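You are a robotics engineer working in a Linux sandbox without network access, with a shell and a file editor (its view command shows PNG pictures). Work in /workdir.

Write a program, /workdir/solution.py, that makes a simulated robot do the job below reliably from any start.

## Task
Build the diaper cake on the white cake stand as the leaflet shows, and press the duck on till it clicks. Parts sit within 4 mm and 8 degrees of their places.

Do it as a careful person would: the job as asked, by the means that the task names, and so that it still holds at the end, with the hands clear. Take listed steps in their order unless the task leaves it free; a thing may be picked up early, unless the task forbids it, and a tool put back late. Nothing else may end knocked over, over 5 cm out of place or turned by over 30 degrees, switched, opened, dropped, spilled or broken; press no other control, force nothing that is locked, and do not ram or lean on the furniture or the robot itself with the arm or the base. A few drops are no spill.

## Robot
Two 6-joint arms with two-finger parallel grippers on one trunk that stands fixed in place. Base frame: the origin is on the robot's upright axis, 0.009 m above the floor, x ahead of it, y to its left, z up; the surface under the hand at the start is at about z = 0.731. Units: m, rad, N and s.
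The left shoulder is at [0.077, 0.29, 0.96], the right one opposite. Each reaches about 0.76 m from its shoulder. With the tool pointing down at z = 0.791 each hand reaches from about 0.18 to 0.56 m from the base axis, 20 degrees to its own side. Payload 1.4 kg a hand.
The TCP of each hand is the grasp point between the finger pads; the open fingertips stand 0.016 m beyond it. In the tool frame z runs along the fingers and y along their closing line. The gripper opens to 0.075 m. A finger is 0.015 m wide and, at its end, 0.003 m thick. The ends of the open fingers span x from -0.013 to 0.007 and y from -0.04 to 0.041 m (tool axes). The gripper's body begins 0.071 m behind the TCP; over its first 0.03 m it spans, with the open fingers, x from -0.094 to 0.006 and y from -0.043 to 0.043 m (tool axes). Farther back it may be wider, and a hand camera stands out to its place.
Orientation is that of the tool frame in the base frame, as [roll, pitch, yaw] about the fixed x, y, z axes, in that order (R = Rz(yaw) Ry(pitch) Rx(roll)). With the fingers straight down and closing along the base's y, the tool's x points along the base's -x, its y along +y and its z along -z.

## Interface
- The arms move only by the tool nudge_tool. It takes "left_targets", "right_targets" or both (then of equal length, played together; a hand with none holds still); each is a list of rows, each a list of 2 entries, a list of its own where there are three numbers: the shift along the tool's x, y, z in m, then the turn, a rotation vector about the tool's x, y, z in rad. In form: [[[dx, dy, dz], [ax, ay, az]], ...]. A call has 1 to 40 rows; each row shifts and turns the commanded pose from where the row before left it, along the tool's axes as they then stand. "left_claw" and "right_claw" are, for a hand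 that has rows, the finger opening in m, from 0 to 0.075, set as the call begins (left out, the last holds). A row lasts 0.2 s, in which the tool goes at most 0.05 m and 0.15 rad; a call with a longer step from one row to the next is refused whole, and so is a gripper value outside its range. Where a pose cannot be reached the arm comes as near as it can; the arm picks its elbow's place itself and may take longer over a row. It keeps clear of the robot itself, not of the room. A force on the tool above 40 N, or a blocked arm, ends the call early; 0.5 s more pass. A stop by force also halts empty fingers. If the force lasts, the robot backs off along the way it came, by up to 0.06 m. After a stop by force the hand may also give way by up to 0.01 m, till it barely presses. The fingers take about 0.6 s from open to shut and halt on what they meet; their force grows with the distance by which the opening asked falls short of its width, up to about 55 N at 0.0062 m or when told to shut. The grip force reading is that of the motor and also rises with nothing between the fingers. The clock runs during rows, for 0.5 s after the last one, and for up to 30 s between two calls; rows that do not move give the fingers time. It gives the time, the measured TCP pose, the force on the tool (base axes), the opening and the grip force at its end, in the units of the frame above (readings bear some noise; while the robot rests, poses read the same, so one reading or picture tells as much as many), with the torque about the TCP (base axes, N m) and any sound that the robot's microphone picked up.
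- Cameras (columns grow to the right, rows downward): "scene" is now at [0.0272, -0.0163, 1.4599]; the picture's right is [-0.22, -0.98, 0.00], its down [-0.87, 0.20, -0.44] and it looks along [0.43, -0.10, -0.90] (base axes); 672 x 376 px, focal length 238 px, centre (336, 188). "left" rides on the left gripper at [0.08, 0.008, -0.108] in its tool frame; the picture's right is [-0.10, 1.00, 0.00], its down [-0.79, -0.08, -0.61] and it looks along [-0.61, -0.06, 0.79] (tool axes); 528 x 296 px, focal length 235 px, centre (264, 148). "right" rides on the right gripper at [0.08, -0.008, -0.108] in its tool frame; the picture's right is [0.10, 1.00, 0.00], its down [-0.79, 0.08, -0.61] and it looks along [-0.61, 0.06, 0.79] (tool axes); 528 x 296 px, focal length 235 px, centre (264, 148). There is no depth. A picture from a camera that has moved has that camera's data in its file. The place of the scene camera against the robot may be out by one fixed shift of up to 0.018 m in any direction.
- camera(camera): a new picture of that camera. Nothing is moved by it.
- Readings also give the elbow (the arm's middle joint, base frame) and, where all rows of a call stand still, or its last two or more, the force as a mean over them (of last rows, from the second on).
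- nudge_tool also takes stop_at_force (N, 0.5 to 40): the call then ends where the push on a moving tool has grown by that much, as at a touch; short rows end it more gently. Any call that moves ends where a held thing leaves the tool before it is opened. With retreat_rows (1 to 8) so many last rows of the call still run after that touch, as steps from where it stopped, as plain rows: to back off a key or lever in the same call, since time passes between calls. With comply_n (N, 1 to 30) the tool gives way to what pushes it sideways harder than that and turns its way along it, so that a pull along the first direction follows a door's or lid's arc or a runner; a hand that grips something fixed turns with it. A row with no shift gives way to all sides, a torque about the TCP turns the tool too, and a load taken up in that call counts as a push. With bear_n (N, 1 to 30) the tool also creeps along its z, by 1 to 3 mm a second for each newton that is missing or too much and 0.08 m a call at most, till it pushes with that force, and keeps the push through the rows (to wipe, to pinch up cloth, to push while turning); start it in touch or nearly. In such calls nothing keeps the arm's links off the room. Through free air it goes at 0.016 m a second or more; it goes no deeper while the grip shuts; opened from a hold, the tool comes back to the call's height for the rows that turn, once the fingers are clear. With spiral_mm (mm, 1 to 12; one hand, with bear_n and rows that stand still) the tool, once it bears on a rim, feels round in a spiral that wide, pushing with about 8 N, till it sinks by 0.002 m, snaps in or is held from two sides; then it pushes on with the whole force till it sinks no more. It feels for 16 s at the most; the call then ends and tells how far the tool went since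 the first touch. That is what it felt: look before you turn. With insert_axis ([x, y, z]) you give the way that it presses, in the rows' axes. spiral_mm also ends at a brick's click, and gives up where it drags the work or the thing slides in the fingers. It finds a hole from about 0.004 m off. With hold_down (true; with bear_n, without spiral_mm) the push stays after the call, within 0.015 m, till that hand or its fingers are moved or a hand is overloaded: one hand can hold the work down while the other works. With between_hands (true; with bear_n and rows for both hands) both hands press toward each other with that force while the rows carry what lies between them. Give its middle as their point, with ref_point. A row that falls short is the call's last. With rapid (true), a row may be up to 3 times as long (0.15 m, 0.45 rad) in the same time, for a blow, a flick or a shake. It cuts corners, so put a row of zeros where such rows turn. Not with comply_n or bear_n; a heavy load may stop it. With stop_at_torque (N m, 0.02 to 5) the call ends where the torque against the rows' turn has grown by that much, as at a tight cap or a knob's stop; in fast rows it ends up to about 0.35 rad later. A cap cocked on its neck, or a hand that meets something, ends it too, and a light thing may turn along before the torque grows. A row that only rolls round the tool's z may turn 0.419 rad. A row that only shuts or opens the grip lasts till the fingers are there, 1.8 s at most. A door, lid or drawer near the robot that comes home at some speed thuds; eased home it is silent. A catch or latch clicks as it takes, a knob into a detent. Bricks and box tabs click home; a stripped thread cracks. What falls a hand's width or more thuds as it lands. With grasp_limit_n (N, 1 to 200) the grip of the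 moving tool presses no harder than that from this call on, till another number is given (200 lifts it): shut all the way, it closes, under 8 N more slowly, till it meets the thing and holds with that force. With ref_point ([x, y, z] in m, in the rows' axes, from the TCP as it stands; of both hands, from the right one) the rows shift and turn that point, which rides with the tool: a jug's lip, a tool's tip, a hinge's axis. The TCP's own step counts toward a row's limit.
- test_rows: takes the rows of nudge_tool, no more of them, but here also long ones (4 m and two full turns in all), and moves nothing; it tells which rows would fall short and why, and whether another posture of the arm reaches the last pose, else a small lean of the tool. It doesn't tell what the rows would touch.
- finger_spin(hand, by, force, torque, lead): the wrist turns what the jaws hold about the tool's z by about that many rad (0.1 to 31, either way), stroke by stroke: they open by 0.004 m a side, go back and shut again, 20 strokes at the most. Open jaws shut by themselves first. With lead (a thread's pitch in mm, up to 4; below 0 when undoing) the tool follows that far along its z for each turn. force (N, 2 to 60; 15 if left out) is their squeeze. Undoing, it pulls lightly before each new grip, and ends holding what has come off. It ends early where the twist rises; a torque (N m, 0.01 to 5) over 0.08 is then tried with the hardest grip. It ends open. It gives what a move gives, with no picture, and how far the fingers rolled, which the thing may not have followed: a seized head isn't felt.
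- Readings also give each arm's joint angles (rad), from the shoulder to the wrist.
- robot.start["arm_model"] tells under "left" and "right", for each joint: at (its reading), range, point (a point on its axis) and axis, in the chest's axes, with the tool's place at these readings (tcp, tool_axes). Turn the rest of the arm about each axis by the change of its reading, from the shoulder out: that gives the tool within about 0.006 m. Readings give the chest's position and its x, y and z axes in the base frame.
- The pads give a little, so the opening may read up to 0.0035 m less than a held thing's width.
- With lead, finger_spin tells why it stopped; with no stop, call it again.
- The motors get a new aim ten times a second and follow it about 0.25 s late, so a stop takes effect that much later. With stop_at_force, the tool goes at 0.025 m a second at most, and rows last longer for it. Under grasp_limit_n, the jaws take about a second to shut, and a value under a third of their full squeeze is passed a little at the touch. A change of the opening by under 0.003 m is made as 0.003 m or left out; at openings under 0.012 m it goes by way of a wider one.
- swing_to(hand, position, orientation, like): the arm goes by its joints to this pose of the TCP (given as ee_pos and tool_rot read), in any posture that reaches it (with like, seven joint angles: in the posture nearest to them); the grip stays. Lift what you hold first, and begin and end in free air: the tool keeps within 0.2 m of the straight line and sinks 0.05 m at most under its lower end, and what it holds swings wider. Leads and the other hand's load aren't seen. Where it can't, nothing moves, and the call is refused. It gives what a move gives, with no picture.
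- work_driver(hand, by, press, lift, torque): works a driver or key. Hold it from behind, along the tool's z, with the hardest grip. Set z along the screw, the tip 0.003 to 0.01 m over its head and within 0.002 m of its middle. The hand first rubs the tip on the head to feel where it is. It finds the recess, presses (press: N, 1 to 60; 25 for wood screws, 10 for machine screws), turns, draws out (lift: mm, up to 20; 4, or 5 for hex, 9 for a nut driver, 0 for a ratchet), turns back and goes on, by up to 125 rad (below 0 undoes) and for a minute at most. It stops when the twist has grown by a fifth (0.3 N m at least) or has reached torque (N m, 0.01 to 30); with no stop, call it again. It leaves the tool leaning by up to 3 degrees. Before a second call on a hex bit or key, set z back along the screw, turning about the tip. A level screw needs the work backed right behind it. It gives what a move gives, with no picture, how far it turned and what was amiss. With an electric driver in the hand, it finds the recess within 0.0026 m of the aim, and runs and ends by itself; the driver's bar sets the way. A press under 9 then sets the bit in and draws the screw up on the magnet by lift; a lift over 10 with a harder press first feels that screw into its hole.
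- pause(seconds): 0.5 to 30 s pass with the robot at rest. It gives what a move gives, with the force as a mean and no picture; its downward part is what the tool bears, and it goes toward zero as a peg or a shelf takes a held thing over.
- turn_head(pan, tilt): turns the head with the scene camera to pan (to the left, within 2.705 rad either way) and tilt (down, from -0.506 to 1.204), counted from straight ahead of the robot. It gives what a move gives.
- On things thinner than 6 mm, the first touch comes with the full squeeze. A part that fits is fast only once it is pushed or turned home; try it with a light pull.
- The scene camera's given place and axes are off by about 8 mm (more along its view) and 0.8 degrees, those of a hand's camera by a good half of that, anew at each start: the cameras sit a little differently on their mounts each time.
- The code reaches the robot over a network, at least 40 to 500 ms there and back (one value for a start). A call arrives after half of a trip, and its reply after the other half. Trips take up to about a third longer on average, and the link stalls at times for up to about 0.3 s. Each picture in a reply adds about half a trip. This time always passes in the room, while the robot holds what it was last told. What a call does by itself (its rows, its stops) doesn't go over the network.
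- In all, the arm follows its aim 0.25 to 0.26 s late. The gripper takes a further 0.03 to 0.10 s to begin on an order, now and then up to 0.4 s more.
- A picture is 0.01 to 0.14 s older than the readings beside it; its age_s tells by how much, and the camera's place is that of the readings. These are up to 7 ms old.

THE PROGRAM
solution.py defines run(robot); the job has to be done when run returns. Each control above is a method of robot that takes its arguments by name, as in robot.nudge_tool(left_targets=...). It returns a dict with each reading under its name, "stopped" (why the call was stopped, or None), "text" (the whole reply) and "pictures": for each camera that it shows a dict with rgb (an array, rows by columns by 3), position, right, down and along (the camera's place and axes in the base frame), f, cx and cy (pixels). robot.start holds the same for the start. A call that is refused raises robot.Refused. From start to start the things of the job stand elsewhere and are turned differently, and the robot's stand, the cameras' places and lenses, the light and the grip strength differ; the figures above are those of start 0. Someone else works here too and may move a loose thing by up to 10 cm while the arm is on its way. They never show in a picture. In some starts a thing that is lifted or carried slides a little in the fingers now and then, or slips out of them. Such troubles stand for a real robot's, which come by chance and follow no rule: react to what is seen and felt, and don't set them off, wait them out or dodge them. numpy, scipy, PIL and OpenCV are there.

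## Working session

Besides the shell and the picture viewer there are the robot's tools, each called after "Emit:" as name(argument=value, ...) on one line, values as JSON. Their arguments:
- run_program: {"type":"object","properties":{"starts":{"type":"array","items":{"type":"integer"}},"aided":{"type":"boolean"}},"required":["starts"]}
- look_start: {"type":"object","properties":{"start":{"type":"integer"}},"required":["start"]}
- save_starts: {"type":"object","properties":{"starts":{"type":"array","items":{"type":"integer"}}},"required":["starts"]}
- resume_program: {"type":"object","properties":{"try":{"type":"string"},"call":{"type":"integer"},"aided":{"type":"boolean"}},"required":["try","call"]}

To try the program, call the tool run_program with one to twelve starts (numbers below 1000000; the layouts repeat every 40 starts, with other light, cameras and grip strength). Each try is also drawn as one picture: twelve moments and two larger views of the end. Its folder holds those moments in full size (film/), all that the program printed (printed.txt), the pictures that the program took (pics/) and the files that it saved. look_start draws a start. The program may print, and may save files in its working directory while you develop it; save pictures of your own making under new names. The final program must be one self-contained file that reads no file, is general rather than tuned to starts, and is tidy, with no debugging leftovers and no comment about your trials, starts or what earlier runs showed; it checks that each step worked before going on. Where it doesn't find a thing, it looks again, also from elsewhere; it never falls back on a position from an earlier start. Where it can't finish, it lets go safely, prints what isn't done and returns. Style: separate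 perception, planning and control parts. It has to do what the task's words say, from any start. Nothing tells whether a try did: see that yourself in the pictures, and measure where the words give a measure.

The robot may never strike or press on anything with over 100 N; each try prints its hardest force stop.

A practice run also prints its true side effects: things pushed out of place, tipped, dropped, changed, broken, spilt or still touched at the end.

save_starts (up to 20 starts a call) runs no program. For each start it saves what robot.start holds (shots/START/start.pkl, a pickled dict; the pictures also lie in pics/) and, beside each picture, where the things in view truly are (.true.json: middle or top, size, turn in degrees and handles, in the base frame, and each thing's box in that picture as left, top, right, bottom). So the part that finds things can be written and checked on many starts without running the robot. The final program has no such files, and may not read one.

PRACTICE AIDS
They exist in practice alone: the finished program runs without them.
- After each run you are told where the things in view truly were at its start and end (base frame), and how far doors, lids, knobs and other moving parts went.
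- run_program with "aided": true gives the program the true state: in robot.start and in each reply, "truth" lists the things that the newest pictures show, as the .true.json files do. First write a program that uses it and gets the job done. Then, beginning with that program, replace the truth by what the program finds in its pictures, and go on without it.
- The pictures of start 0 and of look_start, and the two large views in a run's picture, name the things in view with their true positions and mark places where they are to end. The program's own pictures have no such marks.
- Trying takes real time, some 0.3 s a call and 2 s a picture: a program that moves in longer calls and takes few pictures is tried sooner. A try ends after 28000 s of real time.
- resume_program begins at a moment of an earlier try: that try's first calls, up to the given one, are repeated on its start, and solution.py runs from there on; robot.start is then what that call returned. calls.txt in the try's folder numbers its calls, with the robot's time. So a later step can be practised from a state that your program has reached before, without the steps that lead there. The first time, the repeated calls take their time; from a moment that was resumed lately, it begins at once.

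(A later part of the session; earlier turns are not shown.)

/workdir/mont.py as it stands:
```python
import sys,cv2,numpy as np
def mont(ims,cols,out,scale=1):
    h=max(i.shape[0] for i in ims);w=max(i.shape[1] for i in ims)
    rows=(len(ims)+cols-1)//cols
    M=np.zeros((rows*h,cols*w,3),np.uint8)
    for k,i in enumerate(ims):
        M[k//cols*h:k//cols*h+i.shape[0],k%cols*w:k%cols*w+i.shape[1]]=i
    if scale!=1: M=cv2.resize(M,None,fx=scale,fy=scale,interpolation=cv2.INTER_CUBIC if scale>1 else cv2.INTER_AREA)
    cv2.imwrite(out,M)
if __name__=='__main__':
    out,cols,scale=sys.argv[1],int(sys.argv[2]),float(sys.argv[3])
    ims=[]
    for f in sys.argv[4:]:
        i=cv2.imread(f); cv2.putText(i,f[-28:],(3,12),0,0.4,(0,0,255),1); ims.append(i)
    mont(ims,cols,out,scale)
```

Emit:
run_program(starts=[1001,1004,1007,1010,1013,1016,1019,1021,1025,1028,1033,1037])

```text
start 1001: the program ran to its end; ended at 1054 s after 646 calls; force stops 0; side effects: none; picture: runs/045_start1001/film.png
truly, at the start (base frame, m): cake stand middle [0.56, -0.015, 0.845], turned -72.0 degrees; ribbon band middle [0.591, 0.233, 0.763], turned -90.0 degrees; cake tier middle [0.649, -0.324, 0.762], turned -20.0 degrees; diaper roll middle [0.445, 0.155, 0.783], turned -96.0 degrees; diaper roll middle [0.378, 0.317, 0.783], turned 145.0 degrees; diaper roll middle [0.385, -0.157, 0.783], turned 137.0 degrees; diaper roll middle [0.342, 0.113, 0.783], turned -92.0 degrees; diaper roll middle [0.513, 0.386, 0.783], turned -113.0 degrees; diaper roll middle [0.389, 0.049, 0.783], turned -21.0 degrees; diaper roll middle [0.357, 0.199, 0.783], turned -138.0 degrees; terry roll middle [0.434, -0.399, 0.783], turned -80.0 degrees; terry roll middle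 [0.549, -0.192, 0.783], turned 36.0 degrees; terry roll middle [0.477, -0.228, 0.783], turned 88.0 degrees; terry roll middle [0.46, -0.299, 0.783], turned -87.0 degrees; duck topper middle [0.383, -0.255, 0.757], turned 59.0 degrees; wide purple spool middle [0.341, 0.615, 0.775], turned 8.0 degrees
truly, at the end (base frame, m): cake stand middle [0.56, -0.015, 0.845], turned -72.0 degrees; ribbon band middle [0.561, -0.013, 0.779], turned 155.0 degrees; cake tier middle [0.56, -0.015, 0.868], turned 154.0 degrees; diaper roll middle [0.56, 0.034, 0.804], turned -124.0 degrees; diaper roll middle [0.513, -0.024, 0.804], turned 29.0 degrees; diaper roll middle [0.522, 0.017, 0.804], turned -107.0 degrees; diaper roll middle [0.538, -0.06, 0.804], turned -50.0 degrees; terry roll middle [0.533, -0.027, 0.893], turned -53.0 degrees; terry roll middle [0.589, -0.003, 0.893], turned 47.0 degrees; terry roll middle [0.571, -0.045, 0.893], turned 168.0 degrees; terry roll middle [0.55, 0.012, 0.893], turned -69.0 degrees; duck topper middle [0.56, -0.015, 0.972], turned 154.0 degrees; wide purple spool middle [0.341, 0.615, 0.775], turned 8.0 degrees; wide pink spool middle [0.332, 0.682, 0.775], turned 8.0 degrees; wide teal spool middle [0.323, 0.749, 0.775], turned 8.0 degrees; spool rest middle [0.327, 0.716, 0.747], turned -82.0 degrees
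The cake is built and the duck has clicked.

start 1004: the program ran to its end; ended at 1437 s after 807 calls; force stops 0; side effects: none; picture: runs/045_start1004/film.png
truly, at the start (base frame, m): cake stand middle [0.59, -0.182, 0.847], turned 97.0 degrees; ribbon band middle [0.599, 0.072, 0.765], turned 134.0 degrees; cake tier middle [0.602, -0.435, 0.764], turned 2.0 degrees; diaper roll middle [0.401, -0.193, 0.784], turned -180.0 degrees; diaper roll middle [0.627, 0.24, 0.784], turned 159.0 degrees; diaper roll middle [0.367, 0.029, 0.784], turned 177.0 degrees; diaper roll middle [0.356, 0.269, 0.784], turned 168.0 degrees; diaper roll middle [0.634, 0.325, 0.784], turned -178.0 degrees; diaper roll middle [0.511, 0.256, 0.784], turned -156.0 degrees; diaper roll middle [0.334, 0.113, 0.784], turned 83.0 degrees; terry roll middle [0.491, -0.485, 0.784], turned 136.0 degrees; terry roll middle [0.358, -0.341, 0.784], turned 126.0 degrees; terry roll middle [0.439, -0.376, 0.784], turned -156.0 degrees; terry roll middle [0.401, -0.505, 0.784], turned -132.0 degrees; duck topper middle [0.601, -0.586, 0.758], turned -172.0 degrees; wide purple spool middle [0.416, 0.504, 0.776], turned 2.0 degrees
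truly, at the end (base frame, m): cake stand middle [0.589, -0.182, 0.847], turned 97.0 degrees; ribbon band middle [0.59, -0.182, 0.781], turned 53.0 degrees; cake tier middle [0.589, -0.181, 0.87], turned 51.0 degrees; diaper roll middle [0.54, -0.194, 0.805], turned 120.0 degrees; diaper roll middle [0.587, -0.133, 0.805], turned 158.0 degrees; diaper roll middle [0.547, -0.153, 0.805], turned 145.0 degrees; diaper roll middle [0.569, -0.226, 0.805], turned 47.0 degrees; terry roll middle [0.618, -0.176, 0.894], turned 171.0 degrees; terry roll middle [0.584, -0.151, 0.894], turned 160.0 degrees; terry roll middle [0.559, -0.187, 0.894], turned -156.0 degrees; terry roll middle [0.592, -0.212, 0.894], turned -81.0 degrees; duck topper middle [0.589, -0.181, 0.974], turned 49.0 degrees; wide purple spool middle [0.416, 0.504, 0.776], turned 2.0 degrees; wide pink spool middle [0.414, 0.571, 0.776], turned 2.0 degrees; wide teal spool middle [0.411, 0.639, 0.776], turned 2.0 degrees; spool rest middle [0.412, 0.605, 0.749], turned -88.0 degrees
Setback: the terry roll did not lie well in the hand
The cake is built and the duck has clicked.

start 1007: the program ran to its end; ended at 1305 s after 813 calls; force stops 0; side effects: none; picture: runs/045_start1007/film.png
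truly, at the start (base frame, m): cake stand middle [0.512, 0.056, 0.854], turned -177.0 degrees; ribbon band middle [0.529, 0.272, 0.772], turned -97.0 degrees; cake tier middle [0.707, -0.161, 0.771], turned 145.0 degrees; diaper roll middle [0.375, 0.259, 0.792], turned 33.0 degrees; diaper roll middle [0.294, 0.161, 0.792], turned -87.0 degrees; diaper roll middle [0.354, 0.084, 0.792], turned 74.0 degrees; diaper roll middle [0.371, -0.05, 0.792], turned 31.0 degrees; diaper roll middle [0.278, 0.227, 0.792], turned -176.0 degrees; diaper roll middle [0.423, 0.402, 0.792], turned -9.0 degrees; diaper roll middle [0.3, 0.344, 0.792], turned -102.0 degrees; terry roll middle [0.349, -0.232, 0.792], turned 47.0 degrees; terry roll middle [0.517, -0.346, 0.792], turned 21.0 degrees; terry roll middle [0.359, -0.135, 0.792], turned -16.0 degrees; terry roll middle [0.35, -0.311, 0.792], turned 172.0 degrees; duck topper middle [0.461, -0.163, 0.766], turned -148.0 degrees; diaper cake leaflet middle [0.74, 0.26, 0.882], turned -87.0 degrees
truly, at the end (base frame, m): cake stand middle [0.512, 0.056, 0.854], turned -178.0 degrees; ribbon band middle [0.513, 0.058, 0.788], turned 139.0 degrees; cake tier middle [0.512, 0.057, 0.877], turned 138.0 degrees; diaper roll middle [0.482, 0.099, 0.813], turned -5.0 degrees; diaper roll middle [0.522, 0.009, 0.813], turned -85.0 degrees; diaper roll middle [0.462, 0.058, 0.813], turned 151.0 degrees; diaper roll middle [0.481, 0.02, 0.813], turned -74.0 degrees; terry roll middle [0.51, 0.086, 0.902], turned 54.0 degrees; terry roll middle [0.515, 0.026, 0.902], turned 63.0 degrees; terry roll middle [0.543, 0.059, 0.902], turned 34.0 degrees; terry roll middle [0.481, 0.054, 0.902], turned -138.0 degrees; duck topper middle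 [0.511, 0.057, 0.981], turned 141.0 degrees; wide purple spool middle [0.349, 0.683, 0.784], turned 2.0 degrees; wide pink spool middle [0.346, 0.75, 0.784], turned 2.0 degrees; narrow yellow spool middle [0.474, 0.681, 0.784], turned 2.0 degrees; spool rest middle [0.345, 0.784, 0.756], turned -88.0 degrees
The cake is built and the duck has clicked.

start 1010: the program ran to its end; ended at 1497 s after 918 calls; force stops 0; side effects: none; picture: runs/045_start1010/film.png
truly, at the start (base frame, m): cake stand middle [0.587, -0.14, 0.837], turned -18.0 degrees; ribbon band middle [0.645, 0.056, 0.755], turned -103.0 degrees; cake tier middle [0.63, -0.444, 0.754], turned -112.0 degrees; diaper roll middle [0.542, 0.177, 0.775], turned 86.0 degrees; diaper roll middle [0.415, 0.03, 0.775], turned -40.0 degrees; diaper roll middle [0.702, 0.173, 0.775], turned -173.0 degrees; diaper roll middle [0.345, -0.057, 0.775], turned -120.0 degrees; diaper roll middle [0.483, 0.126, 0.775], turned 79.0 degrees; diaper roll middle [0.47, 0.254, 0.775], turned -26.0 degrees; diaper roll middle [0.621, 0.308, 0.775], turned 2.0 degrees; terry roll middle [0.367, -0.208, 0.775], turned 42.0 degrees; terry roll middle [0.406, -0.138, 0.775], turned -60.0 degrees; terry roll middle [0.284, -0.434, 0.775], turned 71.0 degrees; terry roll middle [0.471, -0.341, 0.775], turned 159.0 degrees; duck topper middle [0.46, -0.596, 0.749], turned 84.0 degrees; wide purple spool middle [0.583, 0.511, 0.767], turned -13.0 degrees
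truly, at the end (base frame, m): cake stand middle [0.587, -0.14, 0.837], turned -18.0 degrees; ribbon band middle [0.587, -0.138, 0.771], turned 146.0 degrees; cake tier middle [0.587, -0.14, 0.86], turned 144.0 degrees; diaper roll middle [0.596, -0.092, 0.796], turned 68.0 degrees; diaper roll middle [0.538, -0.141, 0.796], turned 124.0 degrees; diaper roll middle [0.555, -0.101, 0.796], turned -177.0 degrees; diaper roll middle [0.558, -0.181, 0.796], turned 3.0 degrees; terry roll middle [0.581, -0.108, 0.885], turned 52.0 degrees; terry roll middle [0.592, -0.169, 0.885], turned -32.0 degrees; terry roll middle [0.557, -0.146, 0.885], turned 70.0 degrees; terry roll middle [0.617, -0.133, 0.885], turned -175.0 degrees; duck topper middle [0.586, -0.139, 0.964], turned 144.0 degrees
The cake is built and the duck has clicked.

start 1013: the program ran to its end; ended at 1161 s after 694 calls; force stops 0; side effects: none; picture: runs/045_start1013/film.png
truly, at the start (base frame, m): cake stand middle [0.426, -0.142, 0.837], turned -100.0 degrees; ribbon band middle [0.583, 0.121, 0.755], turned 142.0 degrees; cake tier middle [0.631, -0.292, 0.754], turned -162.0 degrees; diaper roll middle [0.342, 0.196, 0.774], turned -26.0 degrees; diaper roll middle [0.417, 0.108, 0.774], turned -73.0 degrees; diaper roll middle [0.538, 0.357, 0.774], turned -112.0 degrees; diaper roll middle [0.297, -0.016, 0.774], turned -26.0 degrees; diaper roll middle [0.444, 0.265, 0.774], turned 94.0 degrees; diaper roll middle [0.391, 0.359, 0.774], turned -163.0 degrees; diaper roll middle [0.42, 0.191, 0.774], turned 24.0 degrees; terry roll middle [0.611, -0.066, 0.774], turned 70.0 degrees; terry roll middle [0.315, -0.294, 0.774], turned 163.0 degrees; terry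 roll middle [0.269, -0.108, 0.774], turned -45.0 degrees; duck topper middle [0.441, -0.372, 0.748], turned -123.0 degrees; wide purple spool middle [0.512, 0.555, 0.766], turned -15.0 degrees; wide pink spool middle [0.53, 0.62, 0.766], turned -15.0 degrees
truly, at the end (base frame, m): cake stand middle [0.426, -0.143, 0.837], turned -100.0 degrees; ribbon band middle [0.429, -0.144, 0.771], turned 45.0 degrees; cake tier middle [0.427, -0.143, 0.86], turned 47.0 degrees; diaper roll middle [0.403, -0.187, 0.795], turned -82.0 degrees; diaper roll middle [0.389, -0.111, 0.795], turned 133.0 degrees; diaper roll middle [0.377, -0.15, 0.795], turned 85.0 degrees; diaper roll middle [0.431, -0.093, 0.795], turned -42.0 degrees; terry roll middle [0.395, -0.145, 0.884], turned 17.0 degrees; terry roll middle [0.426, -0.112, 0.884], turned -29.0 degrees; terry roll middle [0.426, -0.173, 0.884], turned -73.0 degrees; duck topper middle [0.427, -0.142, 0.964], turned 48.0 degrees; wide purple spool middle [0.512, 0.555, 0.766], turned -15.0 degrees
The cake is built and the duck has clicked.

start 1016: the program ran to its end; ended at 1092 s after 669 calls; force stops 0; side effects: none; picture: runs/045_start1016/film.png
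truly, at the start (base frame, m): cake stand middle [0.419, -0.07, 0.85], turned -103.0 degrees; ribbon band middle [0.512, 0.137, 0.768], turned 162.0 degrees; cake tier middle [0.449, -0.287, 0.767], turned 18.0 degrees; diaper roll middle [0.199, -0.139, 0.788], turned 18.0 degrees; diaper roll middle [0.34, 0.268, 0.788], turned 159.0 degrees; diaper roll middle [0.247, -0.065, 0.788], turned 114.0 degrees; diaper roll middle [0.251, 0.123, 0.788], turned 167.0 degrees; diaper roll middle [0.388, 0.34, 0.788], turned 94.0 degrees; diaper roll middle [0.456, 0.3, 0.788], turned -66.0 degrees; diaper roll middle [0.539, 0.359, 0.788], turned 41.0 degrees; terry roll middle [0.342, 0.098, 0.788], turned -36.0 degrees; terry roll middle [0.236, -0.264, 0.788], turned -106.0 degrees; terry roll middle [0.2, -0.423, 0.788], turned -61.0 degrees; terry roll middle [0.203, -0.337, 0.788], turned -72.0 degrees; duck topper middle [0.282, -0.46, 0.762], turned -45.0 degrees; wide purple spool middle [0.428, 0.637, 0.78], turned -11.0 degrees
truly, at the end (base frame, m): cake stand middle [0.419, -0.07, 0.85], turned -103.0 degrees; ribbon band middle [0.421, -0.069, 0.784], turned 125.0 degrees; cake tier middle [0.419, -0.069, 0.873], turned 122.0 degrees; diaper roll middle [0.378, -0.098, 0.809], turned 40.0 degrees; diaper roll middle [0.372, -0.052, 0.809], turned 21.0 degrees; diaper roll middle [0.415, -0.12, 0.809], turned 131.0 degrees; diaper roll middle [0.402, -0.023, 0.809], turned 33.0 degrees; terry roll middle [0.449, -0.075, 0.898], turned -95.0 degrees; terry roll middle [0.412, -0.1, 0.898], turned -144.0 degrees; terry roll middle [0.425, -0.04, 0.898], turned 27.0 degrees; terry roll middle [0.39, -0.064, 0.898], turned -110.0 degrees; duck topper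 middle [0.418, -0.069, 0.978], turned 126.0 degrees; wide purple spool middle [0.428, 0.637, 0.78], turned -11.0 degrees; wide pink spool middle [0.441, 0.703, 0.78], turned -11.0 degrees
The cake is built and the duck has clicked.

start 1019: the program ran to its end; ended at 2225 s after 710 calls; force stops 0; side effects: none; picture: runs/045_start1019/film.png
truly, at the start (base frame, m): cake stand middle [0.517, -0.23, 0.84], turned -84.0 degrees; ribbon band middle [0.638, -0.008, 0.758], turned -96.0 degrees; cake tier middle [0.726, -0.399, 0.757], turned -179.0 degrees; diaper roll middle [0.507, 0.083, 0.777], turned 152.0 degrees; diaper roll middle [0.503, 0.01, 0.777], turned -12.0 degrees; diaper roll middle [0.449, 0.193, 0.777], turned 123.0 degrees; diaper roll middle [0.434, 0.068, 0.777], turned -40.0 degrees; diaper roll middle [0.525, 0.27, 0.777], turned -17.0 degrees; diaper roll middle [0.552, 0.194, 0.777], turned 157.0 degrees; diaper roll middle [0.639, 0.167, 0.777], turned -7.0 degrees; terry roll middle [0.295, -0.556, 0.777], turned 77.0 degrees; terry roll middle [0.464, -0.485, 0.777], turned 71.0 degrees; terry roll middle [0.319, -0.287, 0.777], turned -160.0 degrees; terry roll middle [0.335, -0.127, 0.777], turned 16.0 degrees; duck topper middle [0.461, -0.598, 0.751], turned 124.0 degrees; wide purple spool middle [0.532, 0.469, 0.769], turned -9.0 degrees
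truly, at the end (base frame, m): cake stand middle [0.596, -0.45, 0.84], turned -88.0 degrees; ribbon band middle [0.584, -0.493, 0.776], turned -85.0 degrees; cake tier middle [0.757, -0.419, 0.757], turned -170.0 degrees; diaper roll middle [0.507, 0.083, 0.777], turned 152.0 degrees; diaper roll middle [0.503, 0.01, 0.777], turned -12.0 degrees; diaper roll middle [0.449, 0.193, 0.777], turned 123.0 degrees; diaper roll middle [0.434, 0.068, 0.777], turned -40.0 degrees; diaper roll middle [0.525, 0.27, 0.777], turned -17.0 degrees; diaper roll middle [0.552, 0.194, 0.777], turned 157.0 degrees; diaper roll middle [0.639, 0.167, 0.777], turned -7.0 degrees; terry roll middle [0.295, -0.556, 0.777], turned 77.0 degrees; terry roll middle [0.464, -0.485, 0.777], turned 71.0 degrees; terry roll middle [0.319, -0.287, 0.777], turned -160.0 degrees; terry roll middle [0.335, -0.127, 0.777], turned 16.0 degrees; duck topper middle [0.461, -0.598, 0.751], turned 124.0 degrees; wide purple spool middle [0.532, 0.469, 0.769], turned -9.0 degrees
Setback: the cake tier is no longer where it was
Setback: a ribbon band is not to be seen
Setback: a ribbon band is not to be seen
Setback: a ribbon band is not to be seen
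Setback: a ribbon band is not to be seen
Setback: a ribbon band is not to be seen
Setback: a ribbon band is not to be seen
Setback: a ribbon band is not to be seen
Setback: a ribbon band is not to be seen
Setback: a ribbon band is not to be seen
Setback: a ribbon band is not to be seen
Setback: a ribbon band is not to be seen
Setback: a ribbon band is not to be seen
Setback: a ribbon band is not to be seen
Not done: ribbon band: 1 of 1 not in place; diaper roll: 7 of 7 not in place; cake tier: 1 of 1 not in place; terry roll: 4 of 4 not in place; duck topper: 1 of 1 not in place; the duck has not clicked

start 1021: the program ran to its end; ended at 658 s after 365 calls; force stops 0; side effects: none; picture: runs/045_start1021/film.png
truly, at the start (base frame, m): cake stand middle [0.5, -0.141, 0.848], turned -119.0 degrees; ribbon band middle [0.648, 0.012, 0.766], turned -36.0 degrees; cake tier middle [0.5, -0.413, 0.765], turned 14.0 degrees; diaper roll middle [0.281, -0.197, 0.785], turned 169.0 degrees; diaper roll middle [0.388, 0.033, 0.785], turned 42.0 degrees; diaper roll middle [0.587, 0.17, 0.785], turned 77.0 degrees; diaper roll middle [0.611, 0.251, 0.785], turned -55.0 degrees; diaper roll middle [0.524, 0.052, 0.785], turned -73.0 degrees; diaper roll middle [0.786, 0.116, 0.785], turned -132.0 degrees; diaper roll middle [0.486, 0.149, 0.785], turned 74.0 degrees; terry roll middle [0.353, -0.232, 0.785], turned -99.0 degrees; terry roll middle [0.24, -0.412, 0.785], turned -128.0 degrees; terry roll middle [0.312, -0.31, 0.785], turned 11.0 degrees; terry roll middle [0.202, -0.337, 0.785], turned 140.0 degrees; duck topper middle [0.405, -0.534, 0.759], turned 110.0 degrees
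truly, at the end (base frame, m): cake stand middle [0.5, -0.141, 0.848], turned -119.0 degrees; ribbon band middle [0.503, -0.14, 0.782], turned 80.0 degrees; cake tier middle [0.5, -0.413, 0.765], turned 14.0 degrees; diaper roll middle [0.451, -0.134, 0.806], turned -91.0 degrees; diaper roll middle [0.502, -0.19, 0.806], turned 52.0 degrees; diaper roll middle [0.52, -0.095, 0.806], turned 38.0 degrees; diaper roll middle [0.549, -0.127, 0.806], turned -123.0 degrees; diaper roll middle [0.54, -0.169, 0.806], turned -53.0 degrees; diaper roll middle [0.786, 0.116, 0.785], turned -132.0 degrees; diaper roll middle [0.463, -0.175, 0.806], turned 27.0 degrees; terry roll middle [0.353, -0.232, 0.785], turned -99.0 degrees; terry roll middle [0.24, -0.412, 0.785], turned -128.0 degrees; terry roll middle [0.312, -0.31, 0.785], turned 11.0 degrees; terry roll middle [0.202, -0.337, 0.785], turned 140.0 degrees; duck topper middle [0.405, -0.534, 0.759], turned 110.0 degrees
Setback: no hand can bring the diaper roll to its place
Setback: no hand can bring the diaper roll to its place
Setback: no hand can bring the diaper roll to its place
Setback: no hand can bring the diaper roll to its place
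Setback: no hand can bring the diaper roll to its place
Setback: no hand can bring the diaper roll to its place
Setback: no hand can bring the diaper roll to its place
Setback: no hand can bring the diaper roll to its place
Setback: no hand can bring the diaper roll to its place
Setback: no hand can bring the diaper roll to its place
Setback: no hand can bring the diaper roll to its place
Setback: no hand can bring the diaper roll to its place
Setback: no hand can bring the diaper roll to its place
Setback: no hand can bring the diaper roll to its place
Not done: diaper roll: 1 of 7 not in place; cake tier: 1 of 1 not in place; terry roll: 4 of 4 not in place; duck topper: 1 of 1 not in place; the duck has not clicked

start 1025: the program ran to its end; ended at 1227 s after 645 calls; force stops 0; side effects: none; picture: runs/045_start1025/film.png
truly, at the start (base frame, m): cake stand middle [0.577, 0.131, 0.854], turned 80.0 degrees; ribbon band middle [0.521, 0.356, 0.772], turned -79.0 degrees; cake tier middle [0.715, -0.069, 0.771], turned -86.0 degrees; diaper roll middle [0.312, 0.218, 0.791], turned -141.0 degrees; diaper roll middle [0.415, 0.007, 0.791], turned -141.0 degrees; diaper roll middle [0.397, 0.317, 0.791], turned -73.0 degrees; diaper roll middle [0.352, 0.079, 0.791], turned 37.0 degrees; diaper roll middle [0.281, 0.327, 0.791], turned -79.0 degrees; diaper roll middle [0.466, 0.497, 0.791], turned -157.0 degrees; diaper roll middle [0.376, 0.402, 0.791], turned 3.0 degrees; terry roll middle [0.496, -0.079, 0.791], turned 94.0 degrees; terry roll middle [0.398, -0.096, 0.791], turned -109.0 degrees; terry roll middle [0.579, -0.204, 0.791], turned 120.0 degrees; terry roll middle [0.465, -0.163, 0.791], turned -29.0 degrees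; duck topper middle [0.483, -0.299, 0.765], turned 45.0 degrees
truly, at the end (base frame, m): cake stand middle [0.578, 0.133, 0.854], turned 80.0 degrees; ribbon band middle [0.58, 0.135, 0.788], turned 135.0 degrees; cake tier middle [0.578, 0.133, 0.877], turned 135.0 degrees; diaper roll middle [0.583, 0.082, 0.812], turned -152.0 degrees; diaper roll middle [0.549, 0.174, 0.812], turned -128.0 degrees; diaper roll middle [0.542, 0.096, 0.812], turned -168.0 degrees; diaper roll middle [0.527, 0.137, 0.812], turned -44.0 degrees; terry roll middle [0.579, 0.163, 0.901], turned 76.0 degrees; terry roll middle [0.608, 0.133, 0.901], turned -61.0 degrees; terry roll middle [0.577, 0.104, 0.901], turned 173.0 degrees; terry roll middle [0.547, 0.134, 0.901], turned 15.0 degrees; duck topper middle [0.577, 0.133, 0.981], turned 138.0 degrees; wide purple spool middle [0.257, 0.737, 0.783], turned 14.0 degrees; wide pink spool middle [0.24, 0.803, 0.783], turned 14.0 degrees; narrow yellow spool middle [0.38, 0.762, 0.783], turned 14.0 degrees; spool rest middle [0.232, 0.836, 0.756], turned -76.0 degrees
The cake is built and the duck has clicked.

start 1028: the program ran to its end; ended at 1207 s after 674 calls; force stops 0; side effects: none; picture: runs/045_start1028/film.png
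truly, at the start (base frame, m): cake stand middle [0.58, -0.013, 0.855], turned 116.0 degrees; ribbon band middle [0.592, 0.216, 0.773], turned -72.0 degrees; cake tier middle [0.73, -0.215, 0.772], turned -19.0 degrees; diaper roll middle [0.431, 0.235, 0.792], turned -23.0 degrees; diaper roll middle [0.361, 0.298, 0.792], turned -136.0 degrees; diaper roll middle [0.402, -0.019, 0.792], turned 167.0 degrees; diaper roll middle [0.327, 0.152, 0.792], turned 44.0 degrees; diaper roll middle [0.366, 0.372, 0.792], turned 175.0 degrees; diaper roll middle [0.358, 0.063, 0.792], turned -141.0 degrees; terry roll middle [0.445, -0.179, 0.792], turned 6.0 degrees; terry roll middle [0.332, -0.036, 0.792], turned 106.0 degrees; terry roll middle [0.487, -0.335, 0.792], turned 6.0 degrees; terry roll middle [0.409, -0.342, 0.792], turned 89.0 degrees; duck topper middle [0.546, -0.418, 0.766], turned -70.0 degrees
truly, at the end (base frame, m): cake stand middle [0.582, -0.011, 0.855], turned 116.0 degrees; ribbon band middle [0.584, -0.013, 0.789], turned 41.0 degrees; cake tier middle [0.582, -0.013, 0.878], turned 44.0 degrees; diaper roll middle [0.55, 0.026, 0.813], turned -20.0 degrees; diaper roll middle [0.552, -0.052, 0.813], turned 145.0 degrees; diaper roll middle [0.595, -0.06, 0.813], turned 23.0 degrees; diaper roll middle [0.534, -0.012, 0.813], turned 130.0 degrees; diaper roll middle [0.592, 0.037, 0.813], turned -159.0 degrees; terry roll middle [0.584, 0.019, 0.902], turned 121.0 degrees; terry roll middle [0.552, -0.011, 0.902], turned 11.0 degrees; terry roll middle [0.58, -0.042, 0.902], turned 119.0 degrees; duck topper middle [0.583, -0.011, 0.982], turned 41.0 degrees; wide purple spool middle [0.258, 0.577, 0.784], turned 14.0 degrees; wide pink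 spool middle [0.242, 0.642, 0.784], turned 14.0 degrees; wide teal spool middle [0.225, 0.708, 0.784], turned 14.0 degrees; spool rest middle [0.233, 0.675, 0.757], turned -76.0 degrees
The cake is built and the duck has clicked.

start 1033: the program ran to its end; ended at 1077 s after 635 calls; force stops 0; side effects: none; picture: runs/045_start1033/film.png
truly, at the start (base frame, m): cake stand middle [0.434, -0.039, 0.846], turned -94.0 degrees; ribbon band middle [0.513, 0.178, 0.764], turned -73.0 degrees; cake tier middle [0.614, -0.201, 0.763], turned 0.0 degrees; diaper roll middle [0.337, 0.405, 0.783], turned -146.0 degrees; diaper roll middle [0.367, 0.114, 0.783], turned -160.0 degrees; diaper roll middle [0.273, -0.174, 0.783], turned -24.0 degrees; diaper roll middle [0.268, -0.007, 0.783], turned -114.0 degrees; diaper roll middle [0.3, 0.208, 0.783], turned -179.0 degrees; diaper roll middle [0.334, 0.302, 0.783], turned 12.0 degrees; diaper roll middle [0.427, 0.345, 0.783], turned 5.0 degrees; terry roll middle [0.25, -0.344, 0.783], turned 172.0 degrees; terry roll middle [0.292, -0.27, 0.783], turned 180.0 degrees; terry roll middle [0.577, -0.379, 0.783], turned 171.0 degrees; terry roll middle [0.447, -0.225, 0.783], turned 37.0 degrees; duck topper middle [0.372, -0.477, 0.757], turned 62.0 degrees
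truly, at the end (base frame, m): cake stand middle [0.434, -0.039, 0.846], turned -94.0 degrees; ribbon band middle [0.436, -0.038, 0.78], turned 131.0 degrees; cake tier middle [0.435, -0.038, 0.869], turned 131.0 degrees; diaper roll middle [0.396, -0.073, 0.804], turned 101.0 degrees; diaper roll middle [0.437, -0.089, 0.804], turned -156.0 degrees; diaper roll middle [0.452, 0.007, 0.804], turned 1.0 degrees; diaper roll middle [0.384, -0.028, 0.804], turned -124.0 degrees; diaper roll middle [0.411, 0.004, 0.804], turned -25.0 degrees; terry roll middle [0.404, -0.037, 0.893], turned -123.0 degrees; terry roll middle [0.437, -0.008, 0.893], turned -177.0 degrees; terry roll middle [0.431, -0.068, 0.893], turned -130.0 degrees; terry roll middle [0.464, -0.042, 0.893], turned 42.0 degrees; duck topper middle [0.433, -0.038, 0.973], turned 131.0 degrees; wide purple spool middle [0.349, 0.588, 0.775], turned -1.0 degrees; wide pink spool middle [0.349, 0.656, 0.775], turned -1.0 degrees; wide teal spool middle [0.35, 0.723, 0.775], turned -1.0 degrees
The cake is built and the duck has clicked.

start 1037: the program ran to its end; ended at 1205 s after 673 calls; force stops 0; side effects: none; picture: runs/045_start1037/film.png
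truly, at the start (base frame, m): cake stand middle [0.566, -0.032, 0.854], turned -11.0 degrees; ribbon band middle [0.641, 0.176, 0.772], turned -102.0 degrees; cake tier middle [0.741, -0.279, 0.771], turned 73.0 degrees; diaper roll middle [0.39, 0.097, 0.791], turned -43.0 degrees; diaper roll middle [0.414, 0.318, 0.791], turned -82.0 degrees; diaper roll middle [0.42, 0.391, 0.791], turned -29.0 degrees; diaper roll middle [0.687, 0.323, 0.791], turned -32.0 degrees; diaper roll middle [0.478, 0.204, 0.791], turned -9.0 degrees; diaper roll middle [0.393, 0.228, 0.791], turned -92.0 degrees; diaper roll middle [0.531, 0.333, 0.791], turned 94.0 degrees; terry roll middle [0.458, -0.381, 0.791], turned -87.0 degrees; terry roll middle [0.602, -0.369, 0.791], turned 50.0 degrees; terry roll middle [0.46, -0.173, 0.791], turned -120.0 degrees; terry roll middle [0.333, -0.402, 0.791], turned -84.0 degrees; duck topper middle [0.347, -0.251, 0.765], turned -31.0 degrees; wide purple spool middle [0.528, 0.617, 0.783], turned -8.0 degrees
truly, at the end (base frame, m): cake stand middle [0.566, -0.031, 0.854], turned -11.0 degrees; ribbon band middle [0.567, -0.029, 0.788], turned 152.0 degrees; cake tier middle [0.566, -0.031, 0.877], turned 157.0 degrees; diaper roll middle [0.519, -0.04, 0.812], turned 169.0 degrees; diaper roll middle [0.527, 0.003, 0.812], turned -24.0 degrees; diaper roll middle [0.567, 0.019, 0.812], turned -46.0 degrees; diaper roll middle [0.543, -0.074, 0.812], turned 53.0 degrees; terry roll middle [0.558, -0.002, 0.901], turned -88.0 degrees; terry roll middle [0.596, -0.021, 0.901], turned 100.0 degrees; terry roll middle [0.577, -0.06, 0.901], turned -71.0 degrees; terry roll middle [0.538, -0.042, 0.901], turned -4.0 degrees; duck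 topper middle [0.565, -0.031, 0.981], turned 153.0 degrees
The cake is built and the duck has clicked.
```

View /workdir/runs/045_start1019/film.png

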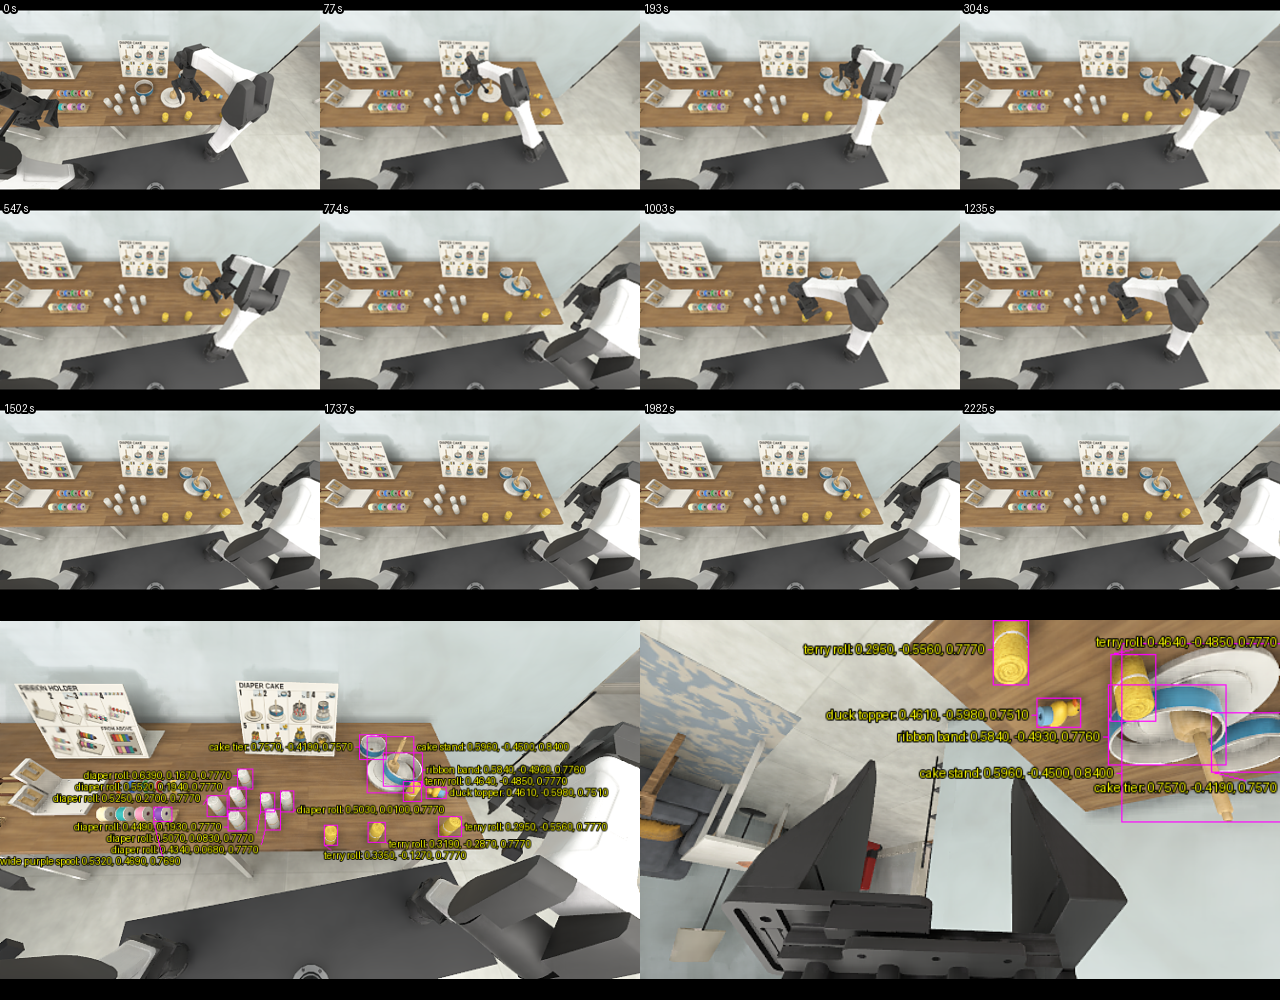

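```bash
cd /workdir && ls runs/045_start1019 && head -120 runs/045_start1019/calls.txt | cut -c1-220; cat pc.py
```

```text
calls.txt
film
film.png
pics
printed.txt
solution.py
1 2.7 s nudge_tool
2 3.1 s camera
3 5.3 s nudge_tool
4 5.6 s camera
5 8.5 s nudge_tool
6 10.9 s nudge_tool
7 11.2 s camera
8 13.5 s nudge_tool
9 13.8 s camera
10 17.7 s nudge_tool
11 18.0 s camera
12 23.8 s nudge_tool
13 24.2 s camera
14 27.3 s nudge_tool
15 27.6 s camera
16 33.3 s nudge_tool
17 36.8 s nudge_tool
18 37.2 s camera
19 40.3 s nudge_tool
20 40.6 s camera
21 45.1 s nudge_tool
22 49.6 s nudge_tool
23 49.9 s camera
24 55.6 s nudge_tool
25 62.8 s nudge_tool
26 63.2 s camera
27 71.4 s nudge_tool
28 76.7 s nudge_tool
29 77.1 s camera
30 110.3 s nudge_tool
31 110.6 s camera
32 111.2 s camera
33 113.1 s nudge_tool
34 114.9 s nudge_tool
35 116.4 s nudge_tool
36 118.0 s nudge_tool
37 119.7 s nudge_tool
38 120.9 s nudge_tool
39 122.8 s nudge_tool
40 125.6 s nudge_tool
41 127.5 s nudge_tool
42 127.8 s camera
43 135.2 s nudge_tool
44 135.5 s camera
45 138.3 s nudge_tool
46 140.6 s nudge_tool
47 142.7 s nudge_tool
48 144.5 s nudge_tool
49 146.4 s nudge_tool
50 148.2 s nudge_tool
51 149.9 s nudge_tool
52 151.5 s nudge_tool
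53 153.8 s nudge_tool
54 155.6 s nudge_tool
55 157.4 s nudge_tool
56 158.7 s nudge_tool
57 160.9 s nudge_tool
58 163.0 s nudge_tool
59 163.3 s camera
60 166.5 s nudge_tool
61 166.9 s camera
62 170.8 s nudge_tool
63 171.1 s camera
64 175.3 s nudge_tool
65 175.7 s camera
66 179.6 s nudge_tool
67 183.0 s nudge_tool
68 183.4 s camera
69 185.9 s nudge_tool
70 186.3 s camera
71 189.8 s nudge_tool
72 193.4 s nudge_tool
73 193.8 s camera
74 200.4 s nudge_tool
75 200.7 s camera
76 208.3 s nudge_tool
77 215.6 s nudge_tool
78 215.9 s camera
79 219.7 s nudge_tool
80 220.0 s camera
81 226.9 s nudge_tool
82 230.8 s nudge_tool
83 231.1 s camera
84 235.8 s nudge_tool
85 236.2 s camera
86 243.0 s nudge_tool
87 247.0 s nudge_tool
88 247.4 s camera
89 251.4 s nudge_tool
90 251.7 s camera
91 255.9 s nudge_tool
92 256.3 s camera
93 262.1 s nudge_tool
94 262.4 s camera
95 266.1 s nudge_tool
96 266.4 s camera
97 273.5 s nudge_tool
98 273.8 s camera
99 281.4 s nudge_tool
100 288.6 s nudge_tool
101 289.0 s camera
102 292.8 s nudge_tool
103 293.1 s camera
104 299.9 s nudge_tool
105 303.8 s nudge_tool
106 304.1 s camera
107 308.9 s nudge_tool
108 309.2 s camera
109 316.0 s nudge_tool
110 320.2 s nudge_tool
111 320.5 s camera
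112 324.5 s nudge_tool
113 324.8 s camera
114 328.9 s nudge_tool
115 329.3 s camera
116 334.9 s nudge_tool
117 335.3 s camera
118 338.8 s nudge_tool
119 339.1 s camera
120 346.1 s nudge_tool
"""pc.py RUN START cols scale from to: montage of an unaided run's pictures by call number"""
import sys,glob,cv2
from mont import mont
run,n,cols,scale,a,b=int(sys.argv[1]),sys.argv[2],int(sys.argv[3]),float(sys.argv[4]),int(sys.argv[5]),int(sys.argv[6])
d=f'runs/{run:03d}_start{n}'
fs=sorted(glob.glob(d+'/pics/*.png'),key=lambda f:int(f.split('/')[-1].split('_')[0]))[3:]
calls=[int(l.split()[0]) for l in open(d+'/calls.txt') if 'camera' in l]
ims=[]
for c,f in zip(calls,fs):
    if a<=c<=b:
        i=cv2.imread(f);i=cv2.resize(i,(528,296)) if 'scene' in f else i
        cv2.putText(i,f'{c} '+f.split('/')[-1],(3,14),0,.5,(0,0,255),1);ims.append(i)
mont(ims,cols,'v/a.png',scale)
```

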